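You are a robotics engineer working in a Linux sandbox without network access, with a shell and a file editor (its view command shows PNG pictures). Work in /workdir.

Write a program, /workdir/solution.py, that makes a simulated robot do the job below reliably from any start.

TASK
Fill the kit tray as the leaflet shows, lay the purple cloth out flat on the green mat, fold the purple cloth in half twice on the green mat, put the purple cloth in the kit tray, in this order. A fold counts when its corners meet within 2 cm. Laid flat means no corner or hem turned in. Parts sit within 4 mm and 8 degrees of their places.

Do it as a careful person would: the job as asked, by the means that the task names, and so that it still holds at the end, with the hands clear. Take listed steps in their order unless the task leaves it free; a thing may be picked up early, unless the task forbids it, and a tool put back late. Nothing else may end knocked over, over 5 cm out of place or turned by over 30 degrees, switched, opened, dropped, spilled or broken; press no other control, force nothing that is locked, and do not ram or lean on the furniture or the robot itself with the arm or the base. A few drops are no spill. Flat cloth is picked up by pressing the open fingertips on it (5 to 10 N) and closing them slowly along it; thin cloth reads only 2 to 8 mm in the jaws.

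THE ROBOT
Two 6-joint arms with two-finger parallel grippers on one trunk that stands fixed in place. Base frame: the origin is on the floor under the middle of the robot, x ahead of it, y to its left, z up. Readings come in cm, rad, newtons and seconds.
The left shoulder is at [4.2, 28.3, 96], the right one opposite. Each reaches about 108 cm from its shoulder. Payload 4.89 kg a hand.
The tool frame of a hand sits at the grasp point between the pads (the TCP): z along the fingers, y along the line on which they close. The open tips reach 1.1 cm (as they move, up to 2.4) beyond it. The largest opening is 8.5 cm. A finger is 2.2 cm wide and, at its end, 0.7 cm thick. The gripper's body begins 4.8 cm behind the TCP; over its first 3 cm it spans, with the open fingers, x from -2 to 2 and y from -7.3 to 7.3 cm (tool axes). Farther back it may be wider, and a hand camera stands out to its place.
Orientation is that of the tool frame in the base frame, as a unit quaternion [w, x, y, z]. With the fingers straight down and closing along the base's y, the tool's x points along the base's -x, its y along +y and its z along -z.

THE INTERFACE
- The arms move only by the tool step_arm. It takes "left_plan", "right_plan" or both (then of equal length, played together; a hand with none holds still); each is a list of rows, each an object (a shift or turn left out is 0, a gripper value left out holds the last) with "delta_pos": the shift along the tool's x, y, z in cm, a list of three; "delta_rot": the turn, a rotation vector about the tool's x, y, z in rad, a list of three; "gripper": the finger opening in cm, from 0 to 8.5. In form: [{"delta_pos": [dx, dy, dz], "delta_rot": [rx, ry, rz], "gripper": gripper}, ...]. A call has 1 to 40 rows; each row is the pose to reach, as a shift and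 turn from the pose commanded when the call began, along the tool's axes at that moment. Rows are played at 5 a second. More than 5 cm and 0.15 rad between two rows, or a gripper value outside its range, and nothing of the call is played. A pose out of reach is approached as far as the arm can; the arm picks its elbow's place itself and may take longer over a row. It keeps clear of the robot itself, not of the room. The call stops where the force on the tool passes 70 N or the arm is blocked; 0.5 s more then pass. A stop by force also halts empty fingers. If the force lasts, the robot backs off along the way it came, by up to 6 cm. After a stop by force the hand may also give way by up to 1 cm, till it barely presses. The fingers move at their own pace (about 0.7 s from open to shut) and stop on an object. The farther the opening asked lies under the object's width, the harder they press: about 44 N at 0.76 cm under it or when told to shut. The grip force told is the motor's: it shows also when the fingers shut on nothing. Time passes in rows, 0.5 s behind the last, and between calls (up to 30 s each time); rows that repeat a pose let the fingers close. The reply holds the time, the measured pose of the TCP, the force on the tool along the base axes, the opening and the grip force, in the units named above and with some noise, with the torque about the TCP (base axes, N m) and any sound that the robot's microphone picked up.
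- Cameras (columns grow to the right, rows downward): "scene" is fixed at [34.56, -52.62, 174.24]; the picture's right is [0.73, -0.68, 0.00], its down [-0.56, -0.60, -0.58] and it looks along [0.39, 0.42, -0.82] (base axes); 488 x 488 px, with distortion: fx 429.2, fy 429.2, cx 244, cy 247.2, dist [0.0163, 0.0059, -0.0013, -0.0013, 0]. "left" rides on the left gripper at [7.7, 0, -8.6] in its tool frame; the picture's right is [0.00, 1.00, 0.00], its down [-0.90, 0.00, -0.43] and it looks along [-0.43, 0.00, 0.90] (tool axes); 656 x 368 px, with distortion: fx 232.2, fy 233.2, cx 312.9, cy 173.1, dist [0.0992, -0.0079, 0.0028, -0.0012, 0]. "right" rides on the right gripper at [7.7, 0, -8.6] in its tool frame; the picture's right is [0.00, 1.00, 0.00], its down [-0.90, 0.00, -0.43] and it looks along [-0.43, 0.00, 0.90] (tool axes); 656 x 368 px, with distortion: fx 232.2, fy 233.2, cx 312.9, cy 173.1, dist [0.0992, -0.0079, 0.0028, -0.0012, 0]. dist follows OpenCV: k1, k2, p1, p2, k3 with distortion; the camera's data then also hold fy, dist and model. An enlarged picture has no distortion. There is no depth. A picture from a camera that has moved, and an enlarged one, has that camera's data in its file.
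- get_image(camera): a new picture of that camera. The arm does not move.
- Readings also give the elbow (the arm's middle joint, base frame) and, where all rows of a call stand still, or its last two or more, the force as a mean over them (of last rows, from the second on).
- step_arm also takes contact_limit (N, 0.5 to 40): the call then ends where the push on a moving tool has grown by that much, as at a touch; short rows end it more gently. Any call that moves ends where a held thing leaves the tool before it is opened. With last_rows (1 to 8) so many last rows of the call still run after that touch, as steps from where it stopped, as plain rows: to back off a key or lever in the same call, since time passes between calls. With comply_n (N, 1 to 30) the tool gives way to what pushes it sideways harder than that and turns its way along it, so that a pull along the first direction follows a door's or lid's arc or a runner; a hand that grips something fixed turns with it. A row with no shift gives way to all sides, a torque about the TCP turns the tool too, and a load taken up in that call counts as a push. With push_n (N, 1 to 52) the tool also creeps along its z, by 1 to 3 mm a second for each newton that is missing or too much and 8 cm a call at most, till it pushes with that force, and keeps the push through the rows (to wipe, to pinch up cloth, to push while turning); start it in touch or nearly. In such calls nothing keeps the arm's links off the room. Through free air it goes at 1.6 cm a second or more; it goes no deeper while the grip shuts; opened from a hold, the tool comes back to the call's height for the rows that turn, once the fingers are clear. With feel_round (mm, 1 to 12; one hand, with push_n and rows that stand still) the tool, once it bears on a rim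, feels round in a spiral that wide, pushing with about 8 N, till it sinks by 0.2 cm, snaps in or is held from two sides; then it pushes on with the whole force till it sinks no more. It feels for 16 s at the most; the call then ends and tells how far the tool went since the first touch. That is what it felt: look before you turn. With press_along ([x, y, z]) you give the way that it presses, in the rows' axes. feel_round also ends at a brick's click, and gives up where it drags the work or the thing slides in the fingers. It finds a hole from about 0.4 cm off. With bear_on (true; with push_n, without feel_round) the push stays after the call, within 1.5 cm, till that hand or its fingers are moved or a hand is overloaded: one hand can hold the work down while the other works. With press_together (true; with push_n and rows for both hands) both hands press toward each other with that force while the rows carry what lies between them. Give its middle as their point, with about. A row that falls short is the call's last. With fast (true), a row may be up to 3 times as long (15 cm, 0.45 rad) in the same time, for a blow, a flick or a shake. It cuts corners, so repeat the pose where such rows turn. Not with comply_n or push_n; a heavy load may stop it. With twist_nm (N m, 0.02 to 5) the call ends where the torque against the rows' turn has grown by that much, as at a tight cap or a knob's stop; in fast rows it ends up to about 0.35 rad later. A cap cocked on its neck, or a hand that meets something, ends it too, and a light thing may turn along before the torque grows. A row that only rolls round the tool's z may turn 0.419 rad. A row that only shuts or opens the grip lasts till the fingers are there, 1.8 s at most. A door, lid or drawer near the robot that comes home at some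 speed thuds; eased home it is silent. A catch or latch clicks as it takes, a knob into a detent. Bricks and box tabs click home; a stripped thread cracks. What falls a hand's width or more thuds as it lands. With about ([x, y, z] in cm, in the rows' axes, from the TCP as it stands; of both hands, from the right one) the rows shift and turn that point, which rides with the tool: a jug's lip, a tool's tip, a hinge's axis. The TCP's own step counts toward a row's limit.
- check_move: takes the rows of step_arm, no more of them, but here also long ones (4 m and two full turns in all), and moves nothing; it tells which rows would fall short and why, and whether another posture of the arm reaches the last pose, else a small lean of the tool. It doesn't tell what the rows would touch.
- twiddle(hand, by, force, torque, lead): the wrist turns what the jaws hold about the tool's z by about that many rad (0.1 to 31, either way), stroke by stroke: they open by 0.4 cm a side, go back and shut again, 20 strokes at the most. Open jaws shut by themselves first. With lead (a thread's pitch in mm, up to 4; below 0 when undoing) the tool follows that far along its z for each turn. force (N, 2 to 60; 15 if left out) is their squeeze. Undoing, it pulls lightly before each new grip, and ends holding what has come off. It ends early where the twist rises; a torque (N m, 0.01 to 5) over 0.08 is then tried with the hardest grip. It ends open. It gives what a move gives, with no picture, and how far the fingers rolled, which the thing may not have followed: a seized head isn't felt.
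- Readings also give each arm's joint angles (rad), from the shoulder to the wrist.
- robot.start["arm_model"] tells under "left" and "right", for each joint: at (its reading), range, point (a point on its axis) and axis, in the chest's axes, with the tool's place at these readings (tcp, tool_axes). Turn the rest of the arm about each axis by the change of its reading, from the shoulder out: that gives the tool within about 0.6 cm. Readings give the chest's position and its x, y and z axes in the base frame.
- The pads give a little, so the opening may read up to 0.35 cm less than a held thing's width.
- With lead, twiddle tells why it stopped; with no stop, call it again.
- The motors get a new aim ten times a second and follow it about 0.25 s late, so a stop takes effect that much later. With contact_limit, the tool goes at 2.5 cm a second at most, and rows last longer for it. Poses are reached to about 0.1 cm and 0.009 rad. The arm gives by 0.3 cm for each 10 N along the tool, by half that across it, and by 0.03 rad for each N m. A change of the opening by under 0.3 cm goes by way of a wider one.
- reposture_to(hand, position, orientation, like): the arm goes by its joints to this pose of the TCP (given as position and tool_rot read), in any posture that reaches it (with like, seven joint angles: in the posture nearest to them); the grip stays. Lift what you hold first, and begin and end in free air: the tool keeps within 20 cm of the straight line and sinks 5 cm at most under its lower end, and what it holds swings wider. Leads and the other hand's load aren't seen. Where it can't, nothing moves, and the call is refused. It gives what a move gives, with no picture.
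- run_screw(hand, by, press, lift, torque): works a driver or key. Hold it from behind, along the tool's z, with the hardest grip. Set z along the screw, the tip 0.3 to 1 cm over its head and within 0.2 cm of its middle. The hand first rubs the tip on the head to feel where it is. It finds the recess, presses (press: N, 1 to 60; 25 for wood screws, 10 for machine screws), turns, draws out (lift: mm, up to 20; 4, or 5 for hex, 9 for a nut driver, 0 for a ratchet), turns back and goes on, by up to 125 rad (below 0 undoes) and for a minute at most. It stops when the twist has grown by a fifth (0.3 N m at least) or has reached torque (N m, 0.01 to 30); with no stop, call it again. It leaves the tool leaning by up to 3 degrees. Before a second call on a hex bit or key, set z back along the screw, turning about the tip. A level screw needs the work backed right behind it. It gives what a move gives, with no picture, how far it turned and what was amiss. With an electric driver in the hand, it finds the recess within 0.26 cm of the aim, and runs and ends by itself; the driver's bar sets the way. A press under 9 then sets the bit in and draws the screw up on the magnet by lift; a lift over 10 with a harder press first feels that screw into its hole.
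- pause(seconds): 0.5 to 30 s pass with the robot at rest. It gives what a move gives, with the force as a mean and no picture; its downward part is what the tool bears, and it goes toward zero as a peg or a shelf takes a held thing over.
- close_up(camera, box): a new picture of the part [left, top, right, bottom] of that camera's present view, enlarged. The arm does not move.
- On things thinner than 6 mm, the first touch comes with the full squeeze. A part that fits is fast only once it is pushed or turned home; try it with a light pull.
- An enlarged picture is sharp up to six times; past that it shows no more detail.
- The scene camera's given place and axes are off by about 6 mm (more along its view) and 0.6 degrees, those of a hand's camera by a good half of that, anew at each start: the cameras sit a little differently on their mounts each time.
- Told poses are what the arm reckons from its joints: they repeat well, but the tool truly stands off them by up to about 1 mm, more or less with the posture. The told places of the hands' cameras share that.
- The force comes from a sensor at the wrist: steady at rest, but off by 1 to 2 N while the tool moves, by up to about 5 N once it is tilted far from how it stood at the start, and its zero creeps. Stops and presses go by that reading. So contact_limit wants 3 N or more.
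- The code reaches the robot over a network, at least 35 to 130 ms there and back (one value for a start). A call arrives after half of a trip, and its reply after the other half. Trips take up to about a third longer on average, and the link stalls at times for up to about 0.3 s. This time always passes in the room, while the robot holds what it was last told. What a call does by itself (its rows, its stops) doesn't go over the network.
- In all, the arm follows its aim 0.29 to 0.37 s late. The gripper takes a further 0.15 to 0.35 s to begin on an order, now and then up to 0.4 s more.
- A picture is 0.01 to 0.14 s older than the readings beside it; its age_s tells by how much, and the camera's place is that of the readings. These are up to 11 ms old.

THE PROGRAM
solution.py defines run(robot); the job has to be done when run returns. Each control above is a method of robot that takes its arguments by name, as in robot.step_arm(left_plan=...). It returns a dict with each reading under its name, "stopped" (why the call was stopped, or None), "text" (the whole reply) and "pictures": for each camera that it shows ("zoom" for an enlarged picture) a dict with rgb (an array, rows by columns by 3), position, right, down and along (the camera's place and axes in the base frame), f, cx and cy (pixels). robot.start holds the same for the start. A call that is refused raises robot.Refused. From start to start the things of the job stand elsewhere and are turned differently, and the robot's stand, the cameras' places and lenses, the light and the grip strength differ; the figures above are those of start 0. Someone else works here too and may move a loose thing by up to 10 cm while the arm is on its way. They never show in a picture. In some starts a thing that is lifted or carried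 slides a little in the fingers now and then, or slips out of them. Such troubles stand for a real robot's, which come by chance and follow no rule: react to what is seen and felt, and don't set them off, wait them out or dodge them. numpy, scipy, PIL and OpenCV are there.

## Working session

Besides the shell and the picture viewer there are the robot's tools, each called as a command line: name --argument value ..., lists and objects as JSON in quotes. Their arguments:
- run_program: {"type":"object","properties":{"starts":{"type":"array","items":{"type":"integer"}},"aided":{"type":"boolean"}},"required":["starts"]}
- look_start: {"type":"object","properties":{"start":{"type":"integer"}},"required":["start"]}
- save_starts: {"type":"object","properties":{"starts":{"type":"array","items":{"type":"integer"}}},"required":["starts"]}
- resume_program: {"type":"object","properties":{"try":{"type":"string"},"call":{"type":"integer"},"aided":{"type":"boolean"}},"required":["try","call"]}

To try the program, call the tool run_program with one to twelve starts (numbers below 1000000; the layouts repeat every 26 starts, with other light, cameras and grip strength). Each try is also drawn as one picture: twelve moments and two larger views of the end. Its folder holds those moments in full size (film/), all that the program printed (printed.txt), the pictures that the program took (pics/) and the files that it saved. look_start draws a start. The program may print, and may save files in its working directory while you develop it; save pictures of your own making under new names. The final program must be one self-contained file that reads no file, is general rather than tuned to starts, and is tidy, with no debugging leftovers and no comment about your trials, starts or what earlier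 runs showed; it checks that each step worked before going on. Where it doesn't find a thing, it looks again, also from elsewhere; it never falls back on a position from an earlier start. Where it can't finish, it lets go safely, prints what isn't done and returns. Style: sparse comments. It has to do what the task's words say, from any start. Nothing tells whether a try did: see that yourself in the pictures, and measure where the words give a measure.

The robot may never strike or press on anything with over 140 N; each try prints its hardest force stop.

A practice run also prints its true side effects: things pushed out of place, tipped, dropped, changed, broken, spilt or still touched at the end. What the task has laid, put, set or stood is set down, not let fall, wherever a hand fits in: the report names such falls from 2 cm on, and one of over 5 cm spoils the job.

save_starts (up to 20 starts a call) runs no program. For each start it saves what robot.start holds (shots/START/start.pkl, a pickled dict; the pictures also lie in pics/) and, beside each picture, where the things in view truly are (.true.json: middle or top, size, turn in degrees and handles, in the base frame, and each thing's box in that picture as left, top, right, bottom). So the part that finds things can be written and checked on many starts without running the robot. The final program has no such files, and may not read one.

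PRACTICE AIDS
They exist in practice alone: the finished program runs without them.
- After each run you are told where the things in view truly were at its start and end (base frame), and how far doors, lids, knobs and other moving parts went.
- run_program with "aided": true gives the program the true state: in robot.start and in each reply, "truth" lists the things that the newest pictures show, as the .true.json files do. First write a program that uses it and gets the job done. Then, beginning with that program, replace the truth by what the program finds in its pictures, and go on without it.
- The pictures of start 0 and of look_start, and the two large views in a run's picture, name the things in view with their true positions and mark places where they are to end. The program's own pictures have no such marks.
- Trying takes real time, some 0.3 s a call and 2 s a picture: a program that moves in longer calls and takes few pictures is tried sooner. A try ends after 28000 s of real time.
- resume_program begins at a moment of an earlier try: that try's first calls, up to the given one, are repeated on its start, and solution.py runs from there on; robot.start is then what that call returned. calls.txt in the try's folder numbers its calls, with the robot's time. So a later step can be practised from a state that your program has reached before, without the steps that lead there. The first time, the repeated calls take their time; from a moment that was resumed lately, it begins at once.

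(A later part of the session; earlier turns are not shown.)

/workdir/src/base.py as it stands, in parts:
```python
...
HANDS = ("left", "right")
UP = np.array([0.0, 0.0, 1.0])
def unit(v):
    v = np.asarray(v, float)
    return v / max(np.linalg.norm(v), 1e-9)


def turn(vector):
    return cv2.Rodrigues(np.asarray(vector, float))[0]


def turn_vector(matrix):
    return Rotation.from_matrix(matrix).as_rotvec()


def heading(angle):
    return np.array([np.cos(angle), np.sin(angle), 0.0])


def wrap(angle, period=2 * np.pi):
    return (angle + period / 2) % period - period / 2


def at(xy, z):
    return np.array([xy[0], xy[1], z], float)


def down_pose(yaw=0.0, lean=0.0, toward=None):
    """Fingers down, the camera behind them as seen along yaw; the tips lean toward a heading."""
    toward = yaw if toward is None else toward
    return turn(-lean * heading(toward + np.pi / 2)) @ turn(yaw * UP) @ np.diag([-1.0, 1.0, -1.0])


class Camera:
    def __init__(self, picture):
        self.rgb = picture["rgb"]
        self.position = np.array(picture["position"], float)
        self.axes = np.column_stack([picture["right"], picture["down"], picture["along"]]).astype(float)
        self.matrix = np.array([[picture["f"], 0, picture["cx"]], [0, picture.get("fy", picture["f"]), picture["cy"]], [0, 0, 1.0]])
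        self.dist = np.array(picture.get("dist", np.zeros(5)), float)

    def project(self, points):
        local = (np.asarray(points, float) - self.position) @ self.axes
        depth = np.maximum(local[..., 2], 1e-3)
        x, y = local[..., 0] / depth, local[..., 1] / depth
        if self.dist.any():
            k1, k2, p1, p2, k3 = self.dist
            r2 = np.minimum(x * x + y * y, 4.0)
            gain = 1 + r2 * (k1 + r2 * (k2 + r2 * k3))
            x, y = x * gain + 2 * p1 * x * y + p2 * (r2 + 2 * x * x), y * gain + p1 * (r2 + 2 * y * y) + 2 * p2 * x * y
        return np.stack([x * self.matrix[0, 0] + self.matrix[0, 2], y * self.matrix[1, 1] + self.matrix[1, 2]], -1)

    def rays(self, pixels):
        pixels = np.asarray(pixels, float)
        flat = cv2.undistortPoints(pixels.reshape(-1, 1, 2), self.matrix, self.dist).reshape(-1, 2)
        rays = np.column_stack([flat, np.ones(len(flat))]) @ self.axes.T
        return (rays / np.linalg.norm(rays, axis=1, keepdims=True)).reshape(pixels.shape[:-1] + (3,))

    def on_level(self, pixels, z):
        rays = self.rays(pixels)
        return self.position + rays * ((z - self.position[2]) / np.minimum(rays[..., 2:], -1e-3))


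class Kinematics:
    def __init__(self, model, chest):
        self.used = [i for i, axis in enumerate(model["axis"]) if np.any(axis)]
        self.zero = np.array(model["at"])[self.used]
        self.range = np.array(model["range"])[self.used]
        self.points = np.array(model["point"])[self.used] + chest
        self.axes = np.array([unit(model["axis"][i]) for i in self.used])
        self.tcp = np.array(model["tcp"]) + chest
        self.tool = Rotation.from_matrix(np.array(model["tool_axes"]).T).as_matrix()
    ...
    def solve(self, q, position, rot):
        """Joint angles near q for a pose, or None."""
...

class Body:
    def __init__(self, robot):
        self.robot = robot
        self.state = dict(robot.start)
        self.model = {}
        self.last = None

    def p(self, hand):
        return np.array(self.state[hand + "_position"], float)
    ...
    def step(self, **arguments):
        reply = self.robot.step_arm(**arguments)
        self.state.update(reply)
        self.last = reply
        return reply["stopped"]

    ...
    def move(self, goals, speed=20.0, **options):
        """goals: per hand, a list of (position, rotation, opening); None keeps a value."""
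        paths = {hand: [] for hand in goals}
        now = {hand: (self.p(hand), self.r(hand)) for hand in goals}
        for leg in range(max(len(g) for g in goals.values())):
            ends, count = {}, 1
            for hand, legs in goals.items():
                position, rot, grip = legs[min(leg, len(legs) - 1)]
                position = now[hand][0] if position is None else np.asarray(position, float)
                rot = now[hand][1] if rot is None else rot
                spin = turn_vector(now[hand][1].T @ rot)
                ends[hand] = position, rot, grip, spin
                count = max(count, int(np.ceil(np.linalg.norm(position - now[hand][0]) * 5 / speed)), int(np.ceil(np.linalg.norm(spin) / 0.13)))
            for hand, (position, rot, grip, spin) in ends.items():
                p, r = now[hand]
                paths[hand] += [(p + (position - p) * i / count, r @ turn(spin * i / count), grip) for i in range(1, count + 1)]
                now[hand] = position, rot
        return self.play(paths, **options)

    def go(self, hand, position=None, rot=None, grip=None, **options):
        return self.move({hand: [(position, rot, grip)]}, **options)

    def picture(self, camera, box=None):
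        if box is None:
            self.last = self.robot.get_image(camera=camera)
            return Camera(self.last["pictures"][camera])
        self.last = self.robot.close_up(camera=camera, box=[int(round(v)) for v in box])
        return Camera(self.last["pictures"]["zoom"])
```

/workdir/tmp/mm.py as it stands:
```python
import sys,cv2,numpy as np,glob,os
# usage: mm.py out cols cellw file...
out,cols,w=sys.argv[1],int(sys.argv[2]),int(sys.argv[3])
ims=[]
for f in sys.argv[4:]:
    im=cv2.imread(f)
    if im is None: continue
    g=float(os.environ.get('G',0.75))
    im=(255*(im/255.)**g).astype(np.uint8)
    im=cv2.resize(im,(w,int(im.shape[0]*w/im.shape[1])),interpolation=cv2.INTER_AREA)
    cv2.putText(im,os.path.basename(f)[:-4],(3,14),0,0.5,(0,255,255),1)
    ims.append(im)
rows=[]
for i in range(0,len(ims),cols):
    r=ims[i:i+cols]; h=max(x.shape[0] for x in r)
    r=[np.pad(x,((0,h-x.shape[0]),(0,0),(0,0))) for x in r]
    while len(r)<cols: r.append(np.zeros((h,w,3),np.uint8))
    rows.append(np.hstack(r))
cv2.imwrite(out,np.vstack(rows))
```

View /workdir/tmp/a.png

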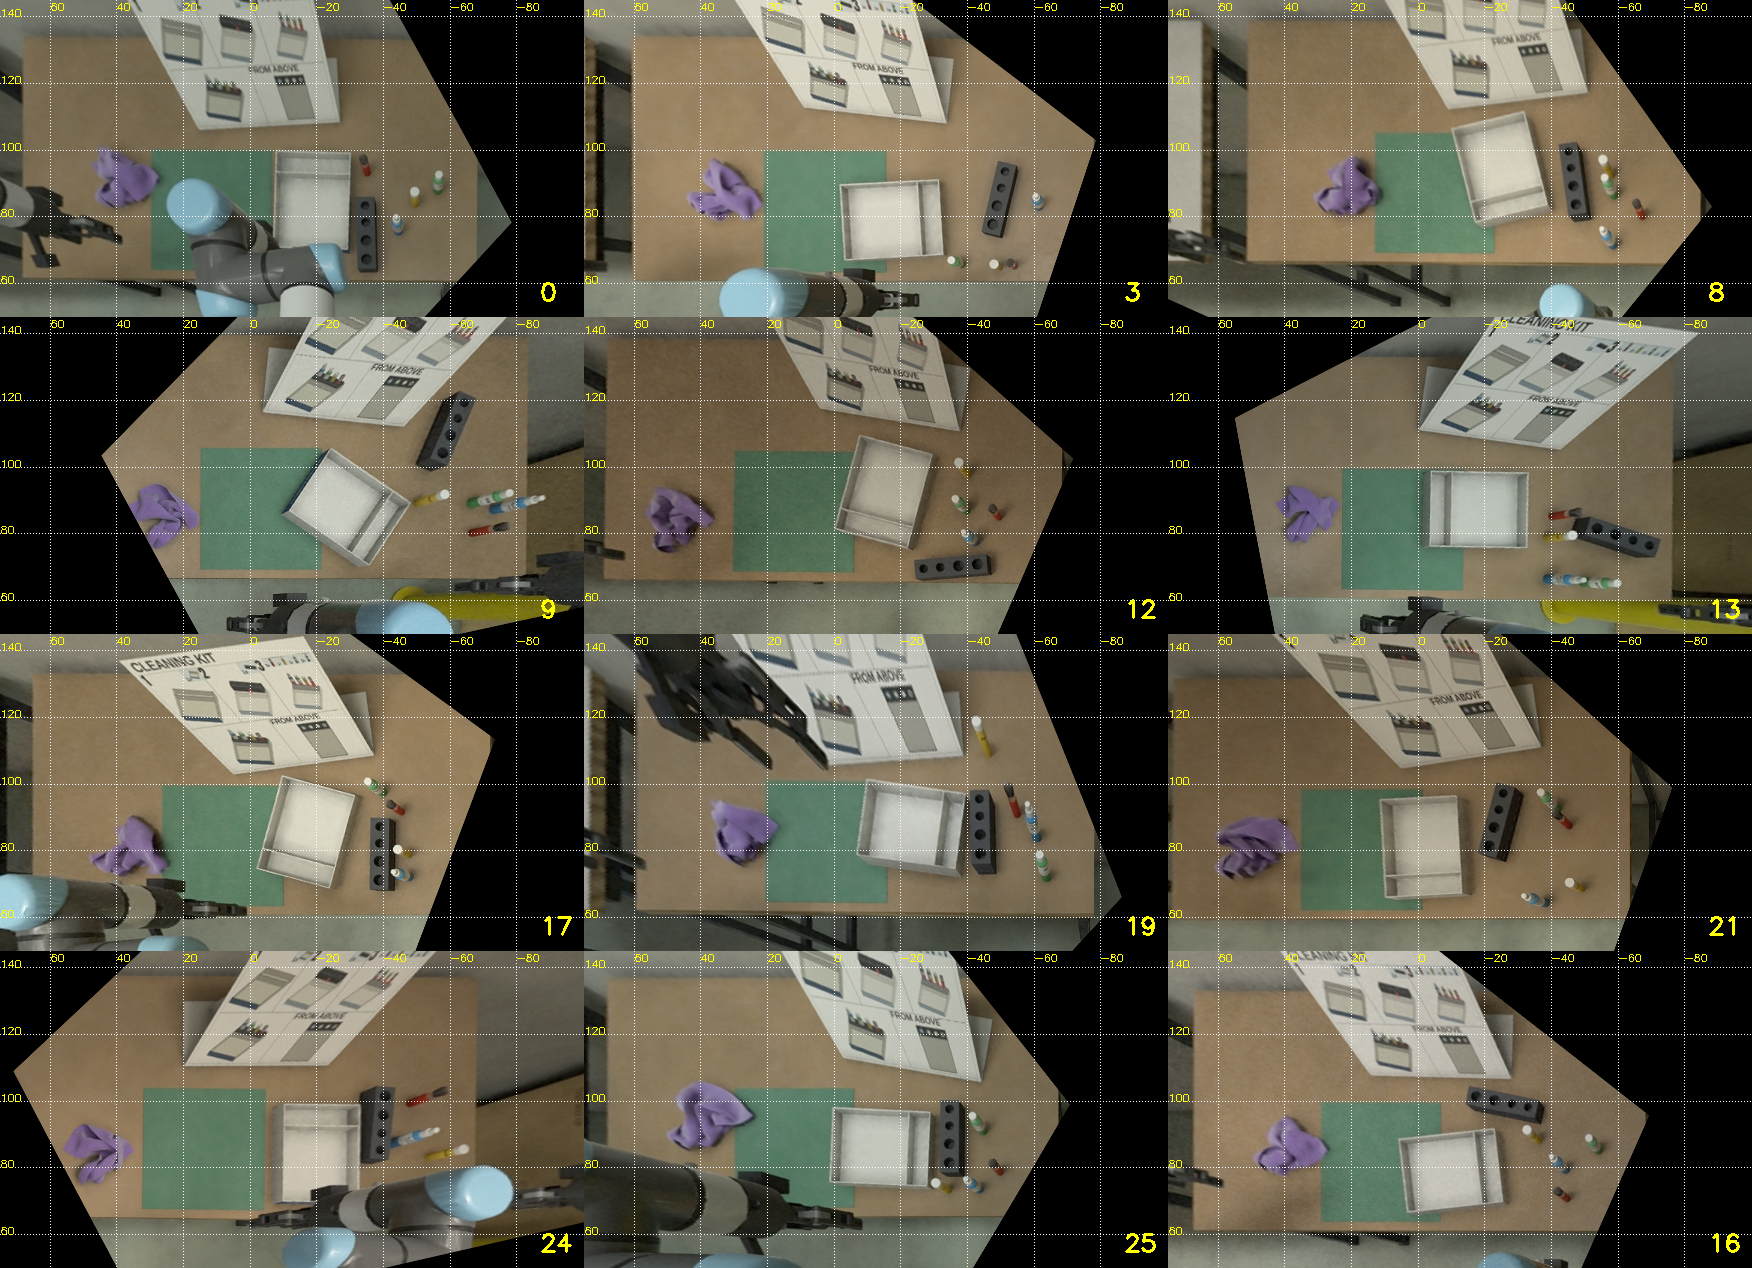

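```bash
cd /workdir/src && python3 - <<'E'
s=open('base.py').read()
s=s.replace('''class Camera:''','''def pose_angles(rot):
    """The yaw and the lean (a level rotation vector) of a tool orientation."""
    axis = np.cross(-UP, rot[:, 2])
    lean = unit(axis) * np.arctan2(np.linalg.norm(axis), -rot[2, 2])
    ahead = -(turn(-lean) @ rot)[:, 0]
    return np.arctan2(ahead[1], ahead[0]), lean


def blend(start, end):
    """Orientations between two, by the way that never winds the wrist through its back."""
    (yaw0, lean0), (yaw1, lean1) = pose_angles(start), pose_angles(end)
    size = abs(yaw1 - yaw0) + np.linalg.norm(lean1 - lean0)
    return size, lambda t: turn(lean0 + t * (lean1 - lean0)) @ down_pose(yaw0 + t * (yaw1 - yaw0))


class Camera:''')
s=s.replace('''                spin = turn_vector(now[hand][1].T @ rot)
                ends[hand] = position, rot, grip, spin
                count = max(count, int(np.ceil(np.linalg.norm(position - now[hand][0]) * 5 / speed)), int(np.ceil(np.linalg.norm(spin) / 0.13)))
            for hand, (position, rot, grip, spin) in ends.items():
                p, r = now[hand]
                paths[hand] += [(p + (position - p) * i / count, r @ turn(spin * i / count), grip) for i in range(1, count + 1)]''','''                size, between = blend(now[hand][1], rot)
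                ends[hand] = position, rot, grip, between
                count = max(count, int(np.ceil(np.linalg.norm(position - now[hand][0]) * 5 / speed)), int(np.ceil(size / 0.14)))
            for hand, (position, rot, grip, between) in ends.items():
                p = now[hand][0]
                paths[hand] += [(p + (position - p) * i / count, between(i / count), grip) for i in range(1, count + 1)]''')
s=s.replace('''        self.model = {}
''','''        chest = np.array(self.state["chest position"])
        self.model = {hand: Kinematics(robot.start["arm_model"][hand], chest) for hand in HANDS}
''')
open('base.py','w').write(s)
E
cd /workdir; python3 - <<'E'
import sys,pickle,time; sys.path.insert(0,'/workdir/src')
from base import *
d=pickle.load(open('shots/0/start.pkl','rb'))
for h in HANDS:
    k=Kinematics(d['arm_model'][h],np.array(d['chest position']))
    print(h,k.points,k.axes,k.tcp)
    for z in (76.5,85,100,115):
      out=[]
      for lean in (0,10,20,30,40,50,60):
        q=k.zero.copy(); best=None
        t=time.time()
        for x in np.arange(60,120,0.5):
            q2=k.solve(q,np.array([x,42. if h=='left' else -42,z]),down_pose(0,np.radians(lean)))
            if q2 is None or q2[2]<0.25: break
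            q=q2;best=x-6
        out.append(best)
      print(z,out)
E
```

```text
left [[  6.    41.99  95.99]
 [  4.25  28.3   95.99]
 [ 18.24  39.72 136.63]
 [ 54.89  35.02 123.54]
 [ 53.28  22.43 123.54]
 [ 63.21  21.16 113.55]] [[ 0.00000000e+00  0.00000000e+00 -1.00000000e+00]
 [ 1.27000342e-01  9.91902673e-01  0.00000000e+00]
 [ 1.27000342e-01  9.91902673e-01  0.00000000e+00]
 [-1.27000342e-01 -9.91902673e-01  0.00000000e+00]
 [ 9.91902177e-01 -1.27000279e-01  1.00000220e-03]
 [-9.99999480e-04 -1.99999896e-04  9.99999480e-01]] [63.22 21.16 99.35]
76.5 [np.float64(91.5), np.float64(96.0), np.float64(99.5), np.float64(102.5), np.float64(104.5), np.float64(106.0), np.float64(106.5)]
85 [np.float64(90.5), np.float64(95.0), np.float64(99.0), np.float64(102.5), np.float64(105.0), np.float64(107.0), np.float64(107.5)]
100 [np.float64(87.0), np.float64(91.5), np.float64(96.0), np.float64(100.0), np.float64(103.5), np.float64(106.0), np.float64(107.5)]
115 [np.float64(79.5), np.float64(85.0), np.float64(90.0), np.float64(95.0), np.float64(99.0), np.float64(102.5), np.float64(104.5)]
right [[  6.   -42.01  95.99]
 [  3.89 -28.37  95.99]
 [ 13.37 -40.16 137.81]
 [ 49.34 -34.61 123.27]
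 [ 47.41 -22.06 123.27]
 [ 57.28 -20.53 113.27]] [[ 0.00000000e+00  0.00000000e+00  1.00000000e+00]
 [-1.52598196e-01  9.88288314e-01  0.00000000e+00]
 [-1.52598196e-01  9.88288314e-01  0.00000000e+00]
 [ 1.52598196e-01 -9.88288314e-01  0.00000000e+00]
 [-9.88288234e-01 -1.52598183e-01  3.99995238e-04]
 [-3.99999960e-04  1.99999980e-04 -9.99999900e-01]] [ 57.28 -20.53  99.06]
76.5 [np.float64(91.5), np.float64(96.0), np.float64(99.5), np.float64(102.5), np.float64(104.5), np.float64(106.0), np.float64(106.5)]
85 [np.float64(90.5), np.float64(95.0), np.float64(99.0), np.float64(102.5), np.float64(105.0), np.float64(107.0), np.float64(107.5)]
100 [np.float64(87.0), np.float64(91.5), np.float64(96.0), np.float64(100.0), np.float64(103.5), np.float64(106.0), np.float64(107.5)]
115 [np.float64(79.5), np.float64(85.0), np.float64(90.0), np.float64(95.0), np.float64(99.0), np.float64(102.5), np.float64(104.5)]
```

```bash
cd /workdir/src && python3 - <<'E'
s=open('base.py').read()
i=s.index('class Kinematics'); j=s.index('class Body')
s=s[:i]+'''class Reach:
    """What an arm reaches with its elbow up, from the arm's model."""

    def __init__(self, model, chest):
        points = np.array(model["point"]) + chest
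        across = np.array(model["axis"][1])
        flat = points - np.outer((points - points[0]) @ across, across)
        wrist = points[5] + np.dot(points[6] - points[5], model["axis"][5]) * np.array(model["axis"][5])
        self.base = points[0]
        self.offset = (wrist - self.base) @ across
        self.length = np.linalg.norm(flat[3] - flat[1]) + np.linalg.norm(flat[4] - flat[3])
        self.link = np.linalg.norm(wrist - points[5])
        self.hand = np.linalg.norm(np.array(model["tcp"]) + chest - wrist)

    def bearing(self, point):
        return np.arctan2(point[1] - self.base[1], point[0] - self.base[0])

    def allows(self, position, rot, spare=0.0):
        wrist = position - self.hand * rot[:, 2]
        azimuth = self.bearing(wrist) - np.arcsin(self.offset / max(np.linalg.norm((wrist - self.base)[:2]), 20))
        across = heading(azimuth + np.pi / 2)
        link = np.cross(rot[:, 2], across)
        if np.linalg.norm(link) < 0.4 or abs(wrap(pose_angles(rot)[0] - azimuth)) > 2.7:
            return False
        arm = wrist - self.link * unit(link) - self.base - self.offset * across
        return np.linalg.norm(arm) < self.length - 0.7 - spare

    def leaning(self, position, yaw, toward=None, least=0.0, most=0.95, ahead=0.0, spare=0.0):
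        """The most upright orientation that reaches position with the point so far ahead of the TCP."""
        toward = self.bearing(position) if toward is None else toward
        for lean in np.arange(least, most, 0.03):
            rot = down_pose(yaw, lean, toward)
            if self.allows(position - ahead * rot[:, 2], rot, spare):
                return rot
        return None


'''+s[j:]
s=s.replace('self.model = {hand: Kinematics(','self.reach = {hand: Reach(')
open('base.py','w').write(s)
E
cat > dbg.py <<'E'

import time
T0 = time.time()
LOG = open('log.txt', 'w')
def truth(b, name):
    t = b.last['truth'] if b.last and any(x['name'] == name for x in b.last['truth']) else b.state['truth']
    return [x for x in t if x['name'] == name][0]
def log(*a):
    print(*a, file=LOG, flush=True)
def say(b, *a, hands=HANDS):
    s = b.state
    log(f"[{time.time()-T0:5.0f}|{s['time_s']:5.0f}]", *a, ('| STOP ' + s['stopped'][:90]) if s['stopped'] else '', *[f"| {h[0]} p{np.round(s[h+'_position'],1).tolist()} F{s[h+'_contact_force']} o{s[h+'_opening']} g{s[h+'_grip_force']}" for h in hands])
def zoom_at(b, cam, point, half):
    c = Camera(b.robot.start['pictures']['scene']) if cam == 'scene' else b.picture(cam)
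    px = c.project(point)
    rad = half * c.matrix[0, 0] / np.linalg.norm(point - c.position)
    h, w = c.rgb.shape[:2]
    x0 = np.clip(px[0] - rad, 0, max(w - 2 * rad, 0)); y0 = np.clip(px[1] - rad, 0, max(h - 2 * rad, 0))
    return b.picture(cam, [x0, y0, min(x0 + 2 * rad, w), min(y0 + 2 * rad, h)])
def ortho(c, centre, half, step=0.1, z=74.3):
    xs = centre[0] + np.arange(half, -half, -step); ys = centre[1] + np.arange(half, -half, -step)
    P = np.stack([*np.meshgrid(xs, ys, indexing='ij'), np.full((len(xs), len(ys)), z)], -1)
    px = c.project(P).astype(np.float32)
    return cv2.remap(c.rgb, px[..., 0], px[..., 1], cv2.INTER_LINEAR)
COUNT = [0]
def save(name, rgb):
    COUNT[0] += 1
    cv2.imwrite(f'v{COUNT[0]:02d}_{name}.png', np.ascontiguousarray(rgb[:, :, ::-1]))
E
cat > expc.py <<'E'
TIP = 2.35
HOME = {'left': np.array([55, 45, 105.]), 'right': np.array([55, -35, 105.])}

def pinch_pose(b, hand, tip, axis, least=0.0):
    """axis: heading along the ridge"""
    best = None
    bearing = b.reach[hand].bearing(tip)
    for off in np.radians([0, 10, -10, 20, -20, 30, -30, 45, -45, 60, -60]):
        yaw = bearing + wrap(axis + off - bearing, np.pi)
        rot = b.reach[hand].leaning(tip + 4 * UP, yaw, yaw, least=least, ahead=TIP, spare=0.5)
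        if rot is not None:
            cost = abs(off) + 1.5 * np.arccos(-rot[2, 2])
            if best is None or cost < best[0]:
                best = cost, rot
    return best[1]

def tip_goal(tip, rot, grip=None):
    lean = np.arccos(np.clip(-rot[2, 2], -1, 1))
    return tip - rot[:, 2] * TIP + UP * 1.0 * np.sin(lean), rot, grip

def pinch(b, grips, opening=4.0, push=6, steps=4):
    b.move({h: [tip_goal(t + 9 * UP, r, opening)] for h, (t, r) in grips.items()}, speed=24)
    b.move({h: [tip_goal(t + 0.5 * UP, r, opening)] for h, (t, r) in grips.items()}, speed=12); say(b, 'down', hands=grips)
    b.step(**{h + '_plan': [{}] * 3 for h in grips}, push_n=push); say(b, 'pressed', hands=grips)
    b.step(**{h + '_plan': [{'gripper': float(v)} for v in np.linspace(opening, 0, steps + 1)[1:]] for h in grips}, push_n=push); say(b, 'pinched', hands=grips)
    b.move({h: [(b.p(h) + 3 * UP, None, None)] for h in grips}, speed=10); say(b, 'lift', hands=grips)

def carry(b, hand, tip, yaw):
    return tip_goal(tip, b.reach[hand].leaning(tip, yaw, ahead=TIP, spare=0.5))

def look(b, name, centre):
    b.move({'left': [(at(b.p('left'), max(b.p('left')[2], 90)), None, 8.5), ([centre[0] - 8, centre[1], 116], down_pose(0), 8.5)], 'right': [(at(b.p('right'), max(b.p('right')[2], 90)), None, 8.5), (HOME['right'], down_pose(0), 8.5)]}, speed=24)
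    c = b.picture('left', [130, 0, 496, 205])
    t = truth(b, 'purple cloth')
    im = ortho(c, centre, 30)
    for p in t['own_corners']:
        cv2.circle(im, (int((centre[1] + 30 - p[1]) * 10), int((centre[0] + 30 - p[0]) * 10)), 7, (255, 255, 0), 1)
    save(name, im)
    say(b, name, t['own_corners'], t['lies_open'], t['top_z'], hands=[])
    return t

def lay_one(b, hand, start, end, yaw):
    """The far end touches down at start; the hand ends at end."""
    b.move({hand: [carry(b, hand, at(b.p(hand), 95), pose_angles(b.r(hand))[0]), carry(b, hand, at(start, 74 + 43), yaw)]}, speed=20)
    say(b, 'hang', truth(b, 'purple cloth')['own_corners'], hands=[hand])
    d = end - start
    b.move({hand: [carry(b, hand, at(start + d * f, 74 + z), yaw) for f, z in ((0.1, 36), (0.75, 8), (1, 0.8))]}, speed=15); say(b, 'laid', hands=[hand])
    b.go(hand, grip=4.0)
    b.go(hand, b.p(hand) + 5 * UP)

def run(robot):
    b = Body(robot)
    mat = np.array(truth(b, 'green mat')['top'])
    c = truth(b, 'purple cloth')
    variant = int(b.p('left')[0] * 100) % 2
    b.go('right', HOME['right'])
    top = np.array(c['centre'])
    pinch(b, {'left': (at(top, 75), pinch_pose(b, 'left', at(top, 75), 0.0))}, opening=6, steps=2)
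    x = mat[0] - 3
    lay_one(b, 'left', np.array([x, mat[1] + 0]), np.array([x, mat[1] + 32]), 0.0)
    centre = np.array([x, mat[1] + 16])
    c = look(b, 'first', centre)
    own = np.array(c['own_corners']); mid = np.array(c['centre'])
    corner = own[np.argmin(own[:, 1])]
    d = unit(at(mid - corner, 0))
    g = at(corner + 3 * d, 74.2)
    pinch(b, {'left': (g, pinch_pose(b, 'left', g, np.arctan2(d[1], d[0])))})
    yaw = pose_angles(b.r('left'))[0]
    lay_one(b, 'left', np.array([x, mat[1] - 7]), np.array([x, mat[1] + 40]), yaw * variant)
    c = look(b, 'second', centre)
    print('done')
E
cat base.py dbg.py expc.py > ../solution.py
```

```text
(no output)
```

run_program --starts '[0,24,20,12,17,10,26,50]' --aided true

```text
start 0: the program ran to its end; ended at 52 s after 23 calls; force stops 0; side effects: none; picture: runs/007_start0/film.png
truly, at the start (base frame, cm): kit tray middle [83.1, -19.6, 75.7], turned -91.0 degrees; foam block middle [73.5, -35.4, 76.1], turned 2.0 degrees; blue spray bottle middle [75.7, -44.5, 78.8], turned -178.0 degrees; green refill bottle middle [88.0, -56.2, 78.1], turned -105.0 degrees; yellow swab tube middle [83.8, -49.5, 77.6], turned -94.0 degrees; red lens brush middle [93.0, -35.1, 77.9], turned -154.0 degrees; purple cloth middle [89.0, 36.3, 76.1], its own corners [[81.7, 40.1, 74.2], [86.6, 35.3, 74.1], [83.1, 32.3, 75.7], [95.0, 47.4, 74.1]], 24% lying open; green mat top [81.5, 11.5, 74.2], turned -90.0 degrees; kit tray top [80.1, -19.5, 74.3], turned -91.0 degrees
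truly, at the end (base frame, cm): kit tray middle [83.1, -19.6, 75.7], turned -91.0 degrees; foam block middle [73.5, -35.4, 76.1], turned 2.0 degrees; blue spray bottle middle [75.7, -44.5, 78.8], turned -178.0 degrees; green refill bottle middle [88.0, -56.2, 78.1], turned -105.0 degrees; yellow swab tube middle [83.8, -49.5, 77.6], turned -94.0 degrees; red lens brush middle [93.0, -35.1, 77.9], turned -154.0 degrees; purple cloth middle [81.4, 39.1, 74.7], its own corners [[77.9, 30.2, 74.3], [79.2, 47.4, 77.0], [80.8, 30.7, 74.2], [80.8, 24.4, 74.3]], 45% lying open; green mat top [81.5, 11.5, 74.2], turned -90.0 degrees; kit tray top [80.1, -19.5, 74.3], turned -91.0 degrees
done

start 24: the program ran to its end; ended at 50 s after 23 calls; force stops 0; side effects: none; picture: runs/007_start24/film.png
truly, at the start (base frame, cm): kit tray middle [84.5, -14.5, 75.7], turned -90.0 degrees; foam block middle [93.0, -30.8, 76.1], turned 175.0 degrees; blue spray bottle middle [88.7, -38.5, 78.8], turned -26.0 degrees; green refill bottle middle [70.3, -30.9, 78.1], turned -7.0 degrees; yellow swab tube middle [84.6, -49.3, 77.6], turned 95.0 degrees; red lens brush middle [100.6, -43.7, 77.9], turned 56.0 degrees; purple cloth middle [83.6, 47.4, 76.2], its own corners [[74.9, 52.6, 75.6], [81.7, 45.3, 74.3], [79.3, 42.7, 76.0], [86.1, 58.2, 74.1]], 24% lying open; green mat top [86.5, 16.5, 74.2], turned -90.0 degrees; kit tray top [81.5, -14.5, 74.3], turned -90.0 degrees
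truly, at the end (base frame, cm): kit tray middle [84.5, -14.5, 75.7], turned -90.0 degrees; foam block middle [93.0, -30.8, 76.1], turned 175.0 degrees; blue spray bottle middle [88.7, -38.5, 78.8], turned -26.0 degrees; green refill bottle middle [70.3, -30.9, 78.1], turned -7.0 degrees; yellow swab tube middle [84.6, -49.3, 77.6], turned 95.0 degrees; red lens brush middle [100.6, -43.7, 77.9], turned 56.0 degrees; purple cloth middle [86.4, 41.4, 74.5], its own corners [[68.8, 41.2, 74.1], [80.9, 57.7, 75.6], [86.6, 31.2, 74.7], [91.4, 23.1, 74.3]], 63% lying open; green mat top [86.5, 16.5, 74.2], turned -90.0 degrees; kit tray top [81.5, -14.5, 74.3], turned -90.0 degrees
done

start 20: the program ran to its end; ended at 55 s after 23 calls; force stops 0; side effects: none; picture: runs/007_start20/film.png
truly, at the start (base frame, cm): kit tray middle [88.7, -22.4, 75.8], turned -67.0 degrees; foam block middle [70.8, -50.8, 76.1], turned 91.0 degrees; blue spray bottle middle [84.9, -49.1, 78.8], turned -167.0 degrees; green refill bottle middle [93.3, -63.6, 78.1], turned 150.0 degrees; yellow swab tube middle [87.9, -54.6, 77.6], turned -119.0 degrees; red lens brush middle [90.2, -46.4, 77.9], turned 48.0 degrees; purple cloth middle [74.7, 29.3, 76.0], its own corners [[68.3, 36.2, 75.2], [72.4, 29.1, 74.1], [69.6, 25.8, 76.3], [83.1, 37.6, 74.1]], 26% lying open; green mat top [81.5, 1.5, 74.2], turned -90.0 degrees; kit tray top [86.0, -23.6, 74.5], turned -67.0 degrees
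truly, at the end (base frame, cm): kit tray middle [88.7, -22.4, 75.8], turned -67.0 degrees; foam block middle [70.8, -50.8, 76.1], turned 91.0 degrees; blue spray bottle middle [84.9, -49.1, 78.8], turned -167.0 degrees; yellow swab tube middle [87.9, -54.6, 77.6], turned -119.0 degrees; red lens brush middle [90.2, -46.4, 77.9], turned 48.0 degrees; purple cloth middle [74.1, 27.1, 74.8], its own corners [[68.4, 11.3, 74.3], [83.5, 19.9, 74.2], [82.0, 41.4, 75.0], [82.4, 22.8, 74.3]], 48% lying open; green mat top [81.5, 1.5, 74.2], turned -90.0 degrees; kit tray top [86.0, -23.6, 74.5], turned -67.0 degrees
done

start 12: the program ran to its end; ended at 56 s after 23 calls; force stops 0; side effects: none; picture: runs/007_start12/film.png
truly, at the start (base frame, cm): kit tray middle [91.4, -17.0, 75.8], turned 76.0 degrees; foam block middle [69.8, -36.9, 76.1], turned 95.0 degrees; blue spray bottle middle [78.1, -42.4, 78.8], turned -17.0 degrees; green refill bottle middle [87.5, -39.6, 78.1], turned -91.0 degrees; yellow swab tube middle [98.0, -40.0, 77.6], turned -172.0 degrees; red lens brush middle [85.5, -49.3, 77.9], turned -161.0 degrees; purple cloth middle [83.5, 44.8, 76.0], its own corners [[74.2, 46.1, 74.2], [80.3, 42.5, 74.4], [81.2, 38.2, 74.1], [85.2, 56.1, 74.1]], 26% lying open; green mat top [86.5, 11.5, 74.2], turned -90.0 degrees; kit tray top [94.3, -17.7, 74.4], turned 76.0 degrees
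truly, at the end (base frame, cm): kit tray middle [91.4, -17.0, 75.8], turned 76.0 degrees; foam block middle [69.8, -36.9, 76.1], turned 95.0 degrees; blue spray bottle middle [78.1, -42.4, 78.8], turned -17.0 degrees; green refill bottle middle [87.5, -39.6, 78.1], turned -91.0 degrees; yellow swab tube middle [98.0, -40.0, 77.6], turned -172.0 degrees; red lens brush middle [85.5, -49.3, 77.9], turned -161.0 degrees; purple cloth middle [83.7, 36.4, 75.2], its own corners [[78.3, 39.6, 74.1], [81.2, 51.5, 76.4], [82.9, 38.1, 74.2], [88.3, 18.7, 74.3]], 34% lying open; green mat top [86.5, 11.5, 74.2], turned -90.0 degrees; kit tray top [94.3, -17.7, 74.4], turned 76.0 degrees
done

start 17: the program ran to its end; ended at 56 s after 23 calls; force stops 0; side effects: none; picture: runs/007_start17/film.png
truly, at the start (base frame, cm): kit tray middle [84.8, -20.5, 75.8], turned 75.0 degrees; foam block middle [78.4, -42.1, 76.1], turned -1.0 degrees; blue spray bottle middle [72.3, -48.8, 78.8], turned -160.0 degrees; green refill bottle middle [97.6, -41.0, 78.1], turned -128.0 degrees; yellow swab tube middle [79.0, -48.8, 77.6], turned 29.0 degrees; red lens brush middle [91.7, -46.5, 77.9], turned 93.0 degrees; purple cloth middle [79.1, 31.5, 76.2], its own corners [[73.7, 39.2, 74.7], [77.3, 31.7, 74.1], [73.3, 28.5, 74.4], [86.5, 38.4, 74.1]], 26% lying open; green mat top [81.5, 6.5, 74.2], turned -90.0 degrees; kit tray top [87.7, -21.3, 74.5], turned 75.0 degrees
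truly, at the end (base frame, cm): kit tray middle [84.8, -20.5, 75.8], turned 75.0 degrees; foam block middle [78.4, -42.1, 76.1], turned -1.0 degrees; blue spray bottle middle [72.3, -48.8, 78.8], turned -160.0 degrees; green refill bottle middle [97.6, -41.0, 78.1], turned -128.0 degrees; yellow swab tube middle [79.0, -48.8, 77.6], turned 29.0 degrees; red lens brush middle [91.7, -46.5, 77.9], turned 93.0 degrees; purple cloth middle [78.9, 30.3, 74.9], its own corners [[72.5, 10.8, 74.3], [77.3, 38.2, 76.8], [82.1, 50.4, 75.2], [75.3, 24.8, 74.2]], 51% lying open; green mat top [81.5, 6.5, 74.2], turned -90.0 degrees; kit tray top [87.7, -21.3, 74.5], turned 75.0 degrees
done

start 10: the program ran to its end; ended at 54 s after 23 calls; force stops 0; side effects: none; picture: runs/007_start10/film.png
truly, at the start (base frame, cm): kit tray middle [80.8, -15.5, 75.8], turned -90.0 degrees; foam block middle [94.9, -37.6, 76.1], turned -14.0 degrees; blue spray bottle middle [65.8, -41.1, 78.8], turned 95.0 degrees; green refill bottle middle [84.2, -49.4, 78.1], turned 51.0 degrees; yellow swab tube middle [75.4, -43.2, 77.6], turned 45.0 degrees; red lens brush middle [97.1, -49.8, 77.9], turned -92.0 degrees; purple cloth middle [82.0, 40.8, 75.8], its own corners [[75.2, 48.7, 74.1], [77.3, 40.8, 74.2], [76.8, 35.0, 75.6], [93.9, 48.7, 74.1]], 31% lying open; green mat top [81.5, 11.5, 74.2], turned -90.0 degrees; kit tray top [77.8, -15.5, 74.4], turned -90.0 degrees
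truly, at the end (base frame, cm): kit tray middle [80.8, -15.5, 75.8], turned -90.0 degrees; foam block middle [94.9, -37.6, 76.1], turned -14.0 degrees; blue spray bottle middle [65.8, -41.1, 78.8], turned 95.0 degrees; green refill bottle middle [84.2, -49.4, 78.1], turned 51.0 degrees; yellow swab tube middle [75.4, -43.2, 77.6], turned 45.0 degrees; red lens brush middle [97.1, -49.8, 77.9], turned -92.0 degrees; purple cloth middle [78.0, 33.0, 75.1], its own corners [[71.4, 25.2, 74.3], [78.0, 52.9, 75.3], [65.6, 28.2, 74.3], [83.1, 15.7, 74.3]], 46% lying open; green mat top [81.5, 11.5, 74.2], turned -90.0 degrees; kit tray top [77.8, -15.5, 74.4], turned -90.0 degrees
done

start 26: the program ran to its end; ended at 51 s after 23 calls; force stops 0; side effects: none; picture: runs/007_start26/film.png
truly, at the start (base frame, cm): kit tray middle [83.1, -19.6, 75.7], turned -91.0 degrees; foam block middle [73.5, -35.4, 76.1], turned 2.0 degrees; blue spray bottle middle [75.7, -44.5, 78.8], turned -178.0 degrees; green refill bottle middle [88.0, -56.2, 78.1], turned -105.0 degrees; yellow swab tube middle [83.8, -49.5, 77.6], turned -94.0 degrees; red lens brush middle [93.0, -35.1, 77.9], turned -154.0 degrees; purple cloth middle [89.0, 36.3, 76.1], its own corners [[81.7, 40.1, 74.2], [86.6, 35.3, 74.1], [83.1, 32.3, 75.7], [95.0, 47.4, 74.1]], 24% lying open; green mat top [81.5, 11.5, 74.2], turned -90.0 degrees; kit tray top [80.1, -19.5, 74.3], turned -91.0 degrees
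truly, at the end (base frame, cm): kit tray middle [83.1, -19.6, 75.7], turned -91.0 degrees; foam block middle [73.5, -35.4, 76.1], turned 2.0 degrees; blue spray bottle middle [75.7, -44.5, 78.8], turned -178.0 degrees; green refill bottle middle [88.0, -56.2, 78.1], turned -105.0 degrees; yellow swab tube middle [83.8, -49.5, 77.6], turned -94.0 degrees; red lens brush middle [93.0, -35.1, 77.9], turned -154.0 degrees; purple cloth middle [77.3, 33.9, 75.3], its own corners [[73.3, 28.7, 74.3], [77.5, 51.3, 74.2], [66.9, 26.8, 74.3], [78.2, 16.9, 75.3]], 43% lying open; green mat top [81.5, 11.5, 74.2], turned -90.0 degrees; kit tray top [80.1, -19.5, 74.3], turned -91.0 degrees
done

start 50: the program ran to its end; ended at 49 s after 23 calls; force stops 0; side effects: none; picture: runs/007_start50/film.png
truly, at the start (base frame, cm): kit tray middle [84.5, -14.5, 75.7], turned -90.0 degrees; foam block middle [93.0, -30.8, 76.1], turned 175.0 degrees; blue spray bottle middle [88.7, -38.4, 78.8], turned -26.0 degrees; green refill bottle middle [70.4, -30.8, 78.1], turned -7.0 degrees; yellow swab tube middle [84.6, -49.3, 77.6], turned 95.0 degrees; red lens brush middle [100.6, -43.6, 77.9], turned 56.0 degrees; purple cloth middle [83.5, 47.5, 76.2], its own corners [[74.9, 52.7, 75.6], [81.7, 45.4, 74.3], [79.2, 42.7, 76.0], [86.0, 58.3, 74.1]], 24% lying open; green mat top [86.5, 16.5, 74.2], turned -90.0 degrees; kit tray top [81.5, -14.5, 74.3], turned -90.0 degrees
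truly, at the end (base frame, cm): kit tray middle [84.5, -14.5, 75.7], turned -90.0 degrees; foam block middle [93.0, -30.8, 76.1], turned 175.0 degrees; blue spray bottle middle [88.7, -38.4, 78.8], turned -26.0 degrees; green refill bottle middle [70.4, -30.8, 78.1], turned -7.0 degrees; yellow swab tube middle [84.6, -49.3, 77.6], turned 95.0 degrees; red lens brush middle [100.6, -43.6, 77.9], turned 56.0 degrees; purple cloth middle [83.5, 39.1, 75.1], its own corners [[85.8, 34.9, 74.3], [80.6, 56.5, 75.4], [73.8, 38.2, 74.1], [77.5, 21.7, 74.9]], 45% lying open; green mat top [86.5, 16.5, 74.2], turned -90.0 degrees; kit tray top [81.5, -14.5, 74.3], turned -90.0 degrees
done
```

```bash
cd /workdir/runs; ls -d 007*; cat 007_start0/log.txt; grep -h -E 'first|second|STOP' 007*/log.txt | cut -c1-200; G=0.8 python3 ../tmp/mm.py ../tmp/a.png 4 400 007*/v0*png
```

```text
007_start0
007_start10
007_start12
007_start17
007_start20
007_start24
007_start26
007_start50
[    6|    5] down  | l p[89.0, 36.3, 77.9] F[0.7, -0.5, 0.4] o6.05 g0.8
[   12|    6] pressed  | l p[89.0, 36.3, 77.2] F[0.2, 0.0, 0.6] o6.05 g0.1
[   26|    9] pinched  | l p[89.1, 36.4, 77.1] F[0.2, 0.8, 6.4] o0.69 g28.9
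[   31|   10] lift  | l p[89.0, 36.3, 79.7] F[1.0, -0.3, -0.8] o0.64 g28.4
[   47|   14] hang [[71.2, 15.5, 112.8], [74.7, 9.5, 105.2], [73.0, 7.5, 115.4], [83.3, 15.8, 108.0]]  | l p[78.2, 11.7, 119.4] F[0.5, 0.4, -0.7] o0.64 g27.9
[   67|   18] laid  | l p[78.4, 43.3, 77.2] F[0.0, -0.7, 1.6] o0.64 g28.3
[   80|   23] first [[69.6, 42.1, 75.0], [72.2, 33.1, 75.9], [73.8, 38.3, 77.9], [82.4, 41.9, 74.1]] 0.24 79.6 
[   84|   27] down  | l p[74.0, 35.5, 77.0] F[0.2, -0.2, -0.7] o4.05 g0.0
[   88|   28] pressed  | l p[74.0, 35.5, 76.5] F[0.0, 0.0, 4.3] o4.05 g0.2
[  107|   36] pinched  | l p[74.1, 35.5, 76.6] F[0.3, 0.9, 5.8] o0.21 g17.5
[  111|   37] lift  | l p[74.0, 35.5, 79.2] F[0.4, -0.6, -0.9] o0.21 g17.3
[  125|   40] hang [[81.1, 3.5, 94.2], [78.1, 1.1, 116.0], [78.1, 1.4, 96.8], [82.0, 6.8, 86.3]]  | l p[78.0, 4.7, 119.6] F[0.4, 0.2, -0.7] o0.21 g17.6
[  144|   46] laid  | l p[78.9, 51.3, 77.0] F[0.1, -1.7, 4.5] o0.21 g17.3
[  157|   52] second [[77.9, 30.2, 74.3], [79.2, 47.4, 77.0], [80.8, 30.7, 74.2], [80.8, 24.4, 74.3]] 0.45 77.0 
[   80|   23] first [[69.6, 42.1, 75.0], [72.2, 33.1, 75.9], [73.8, 38.3, 77.9], [82.4, 41.9, 74.1]] 0.24 79.6 
[  157|   52] second [[77.9, 30.2, 74.3], [79.2, 47.4, 77.0], [80.8, 30.7, 74.2], [80.8, 24.4, 74.3]] 0.45 77.0 
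[  101|   27] first [[74.5, 44.0, 74.1], [68.1, 32.3, 74.7], [76.0, 37.5, 75.2], [83.1, 40.0, 74.1]] 0.29 79.6 
[  178|   54] second [[71.4, 25.2, 74.3], [78.0, 52.9, 75.3], [65.6, 28.2, 74.3], [83.1, 15.7, 74.3]] 0.46 78.3 
[  102|   27] first [[74.5, 40.0, 76.6], [79.5, 32.9, 75.9], [81.8, 35.6, 75.7], [80.9, 46.2, 74.1]] 0.27 79.6 
[  190|   56] second [[78.3, 39.6, 74.1], [81.2, 51.5, 76.4], [82.9, 38.1, 74.2], [88.3, 18.7, 74.3]] 0.34 78.1 
[   91|   25] first [[70.3, 40.6, 74.8], [69.0, 31.1, 75.0], [71.7, 35.1, 77.5], [82.0, 33.6, 74.1]] 0.24 78.9 
[  190|   56] second [[72.5, 10.8, 74.3], [77.3, 38.2, 76.8], [82.1, 50.4, 75.2], [75.3, 24.8, 74.2]] 0.51 77.5 
[  115|   29] first [[78.4, 28.4, 74.1], [69.9, 25.3, 74.1], [76.4, 19.9, 75.0], [84.4, 28.1, 74.1]] 0.31 80.1 
[  184|   55] second [[68.4, 11.3, 74.3], [83.5, 19.9, 74.2], [82.0, 41.4, 75.0], [82.4, 22.8, 74.3]] 0.48 76.7 
[   95|   26] first [[77.2, 50.1, 74.4], [72.5, 41.7, 74.3], [79.4, 43.3, 76.2], [83.3, 54.1, 74.1]] 0.28 78.7 
[  159|   50] second [[68.8, 41.2, 74.1], [80.9, 57.7, 75.6], [86.6, 31.2, 74.7], [91.4, 23.1, 74.3]] 0.63 76.5 
[   99|   26] first [[69.4, 42.1, 76.3], [71.2, 32.4, 75.7], [73.8, 38.7, 77.8], [83.3, 41.4, 74.1]] 0.25 79.1 
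[  161|   50] second [[73.3, 28.7, 74.3], [77.5, 51.3, 74.2], [66.9, 26.8, 74.3], [78.2, 16.9, 75.3]] 0.43 78.8 
[   90|   26] first [[76.5, 51.4, 74.3], [71.9, 41.0, 74.2], [79.5, 45.0, 77.6], [85.2, 50.9, 74.1]] 0.25 79.3 
[  154|   49] second [[85.8, 34.9, 74.3], [80.6, 56.5, 75.4], [73.8, 38.2, 74.1], [77.5, 21.7, 74.9]] 0.45 77.8 
```

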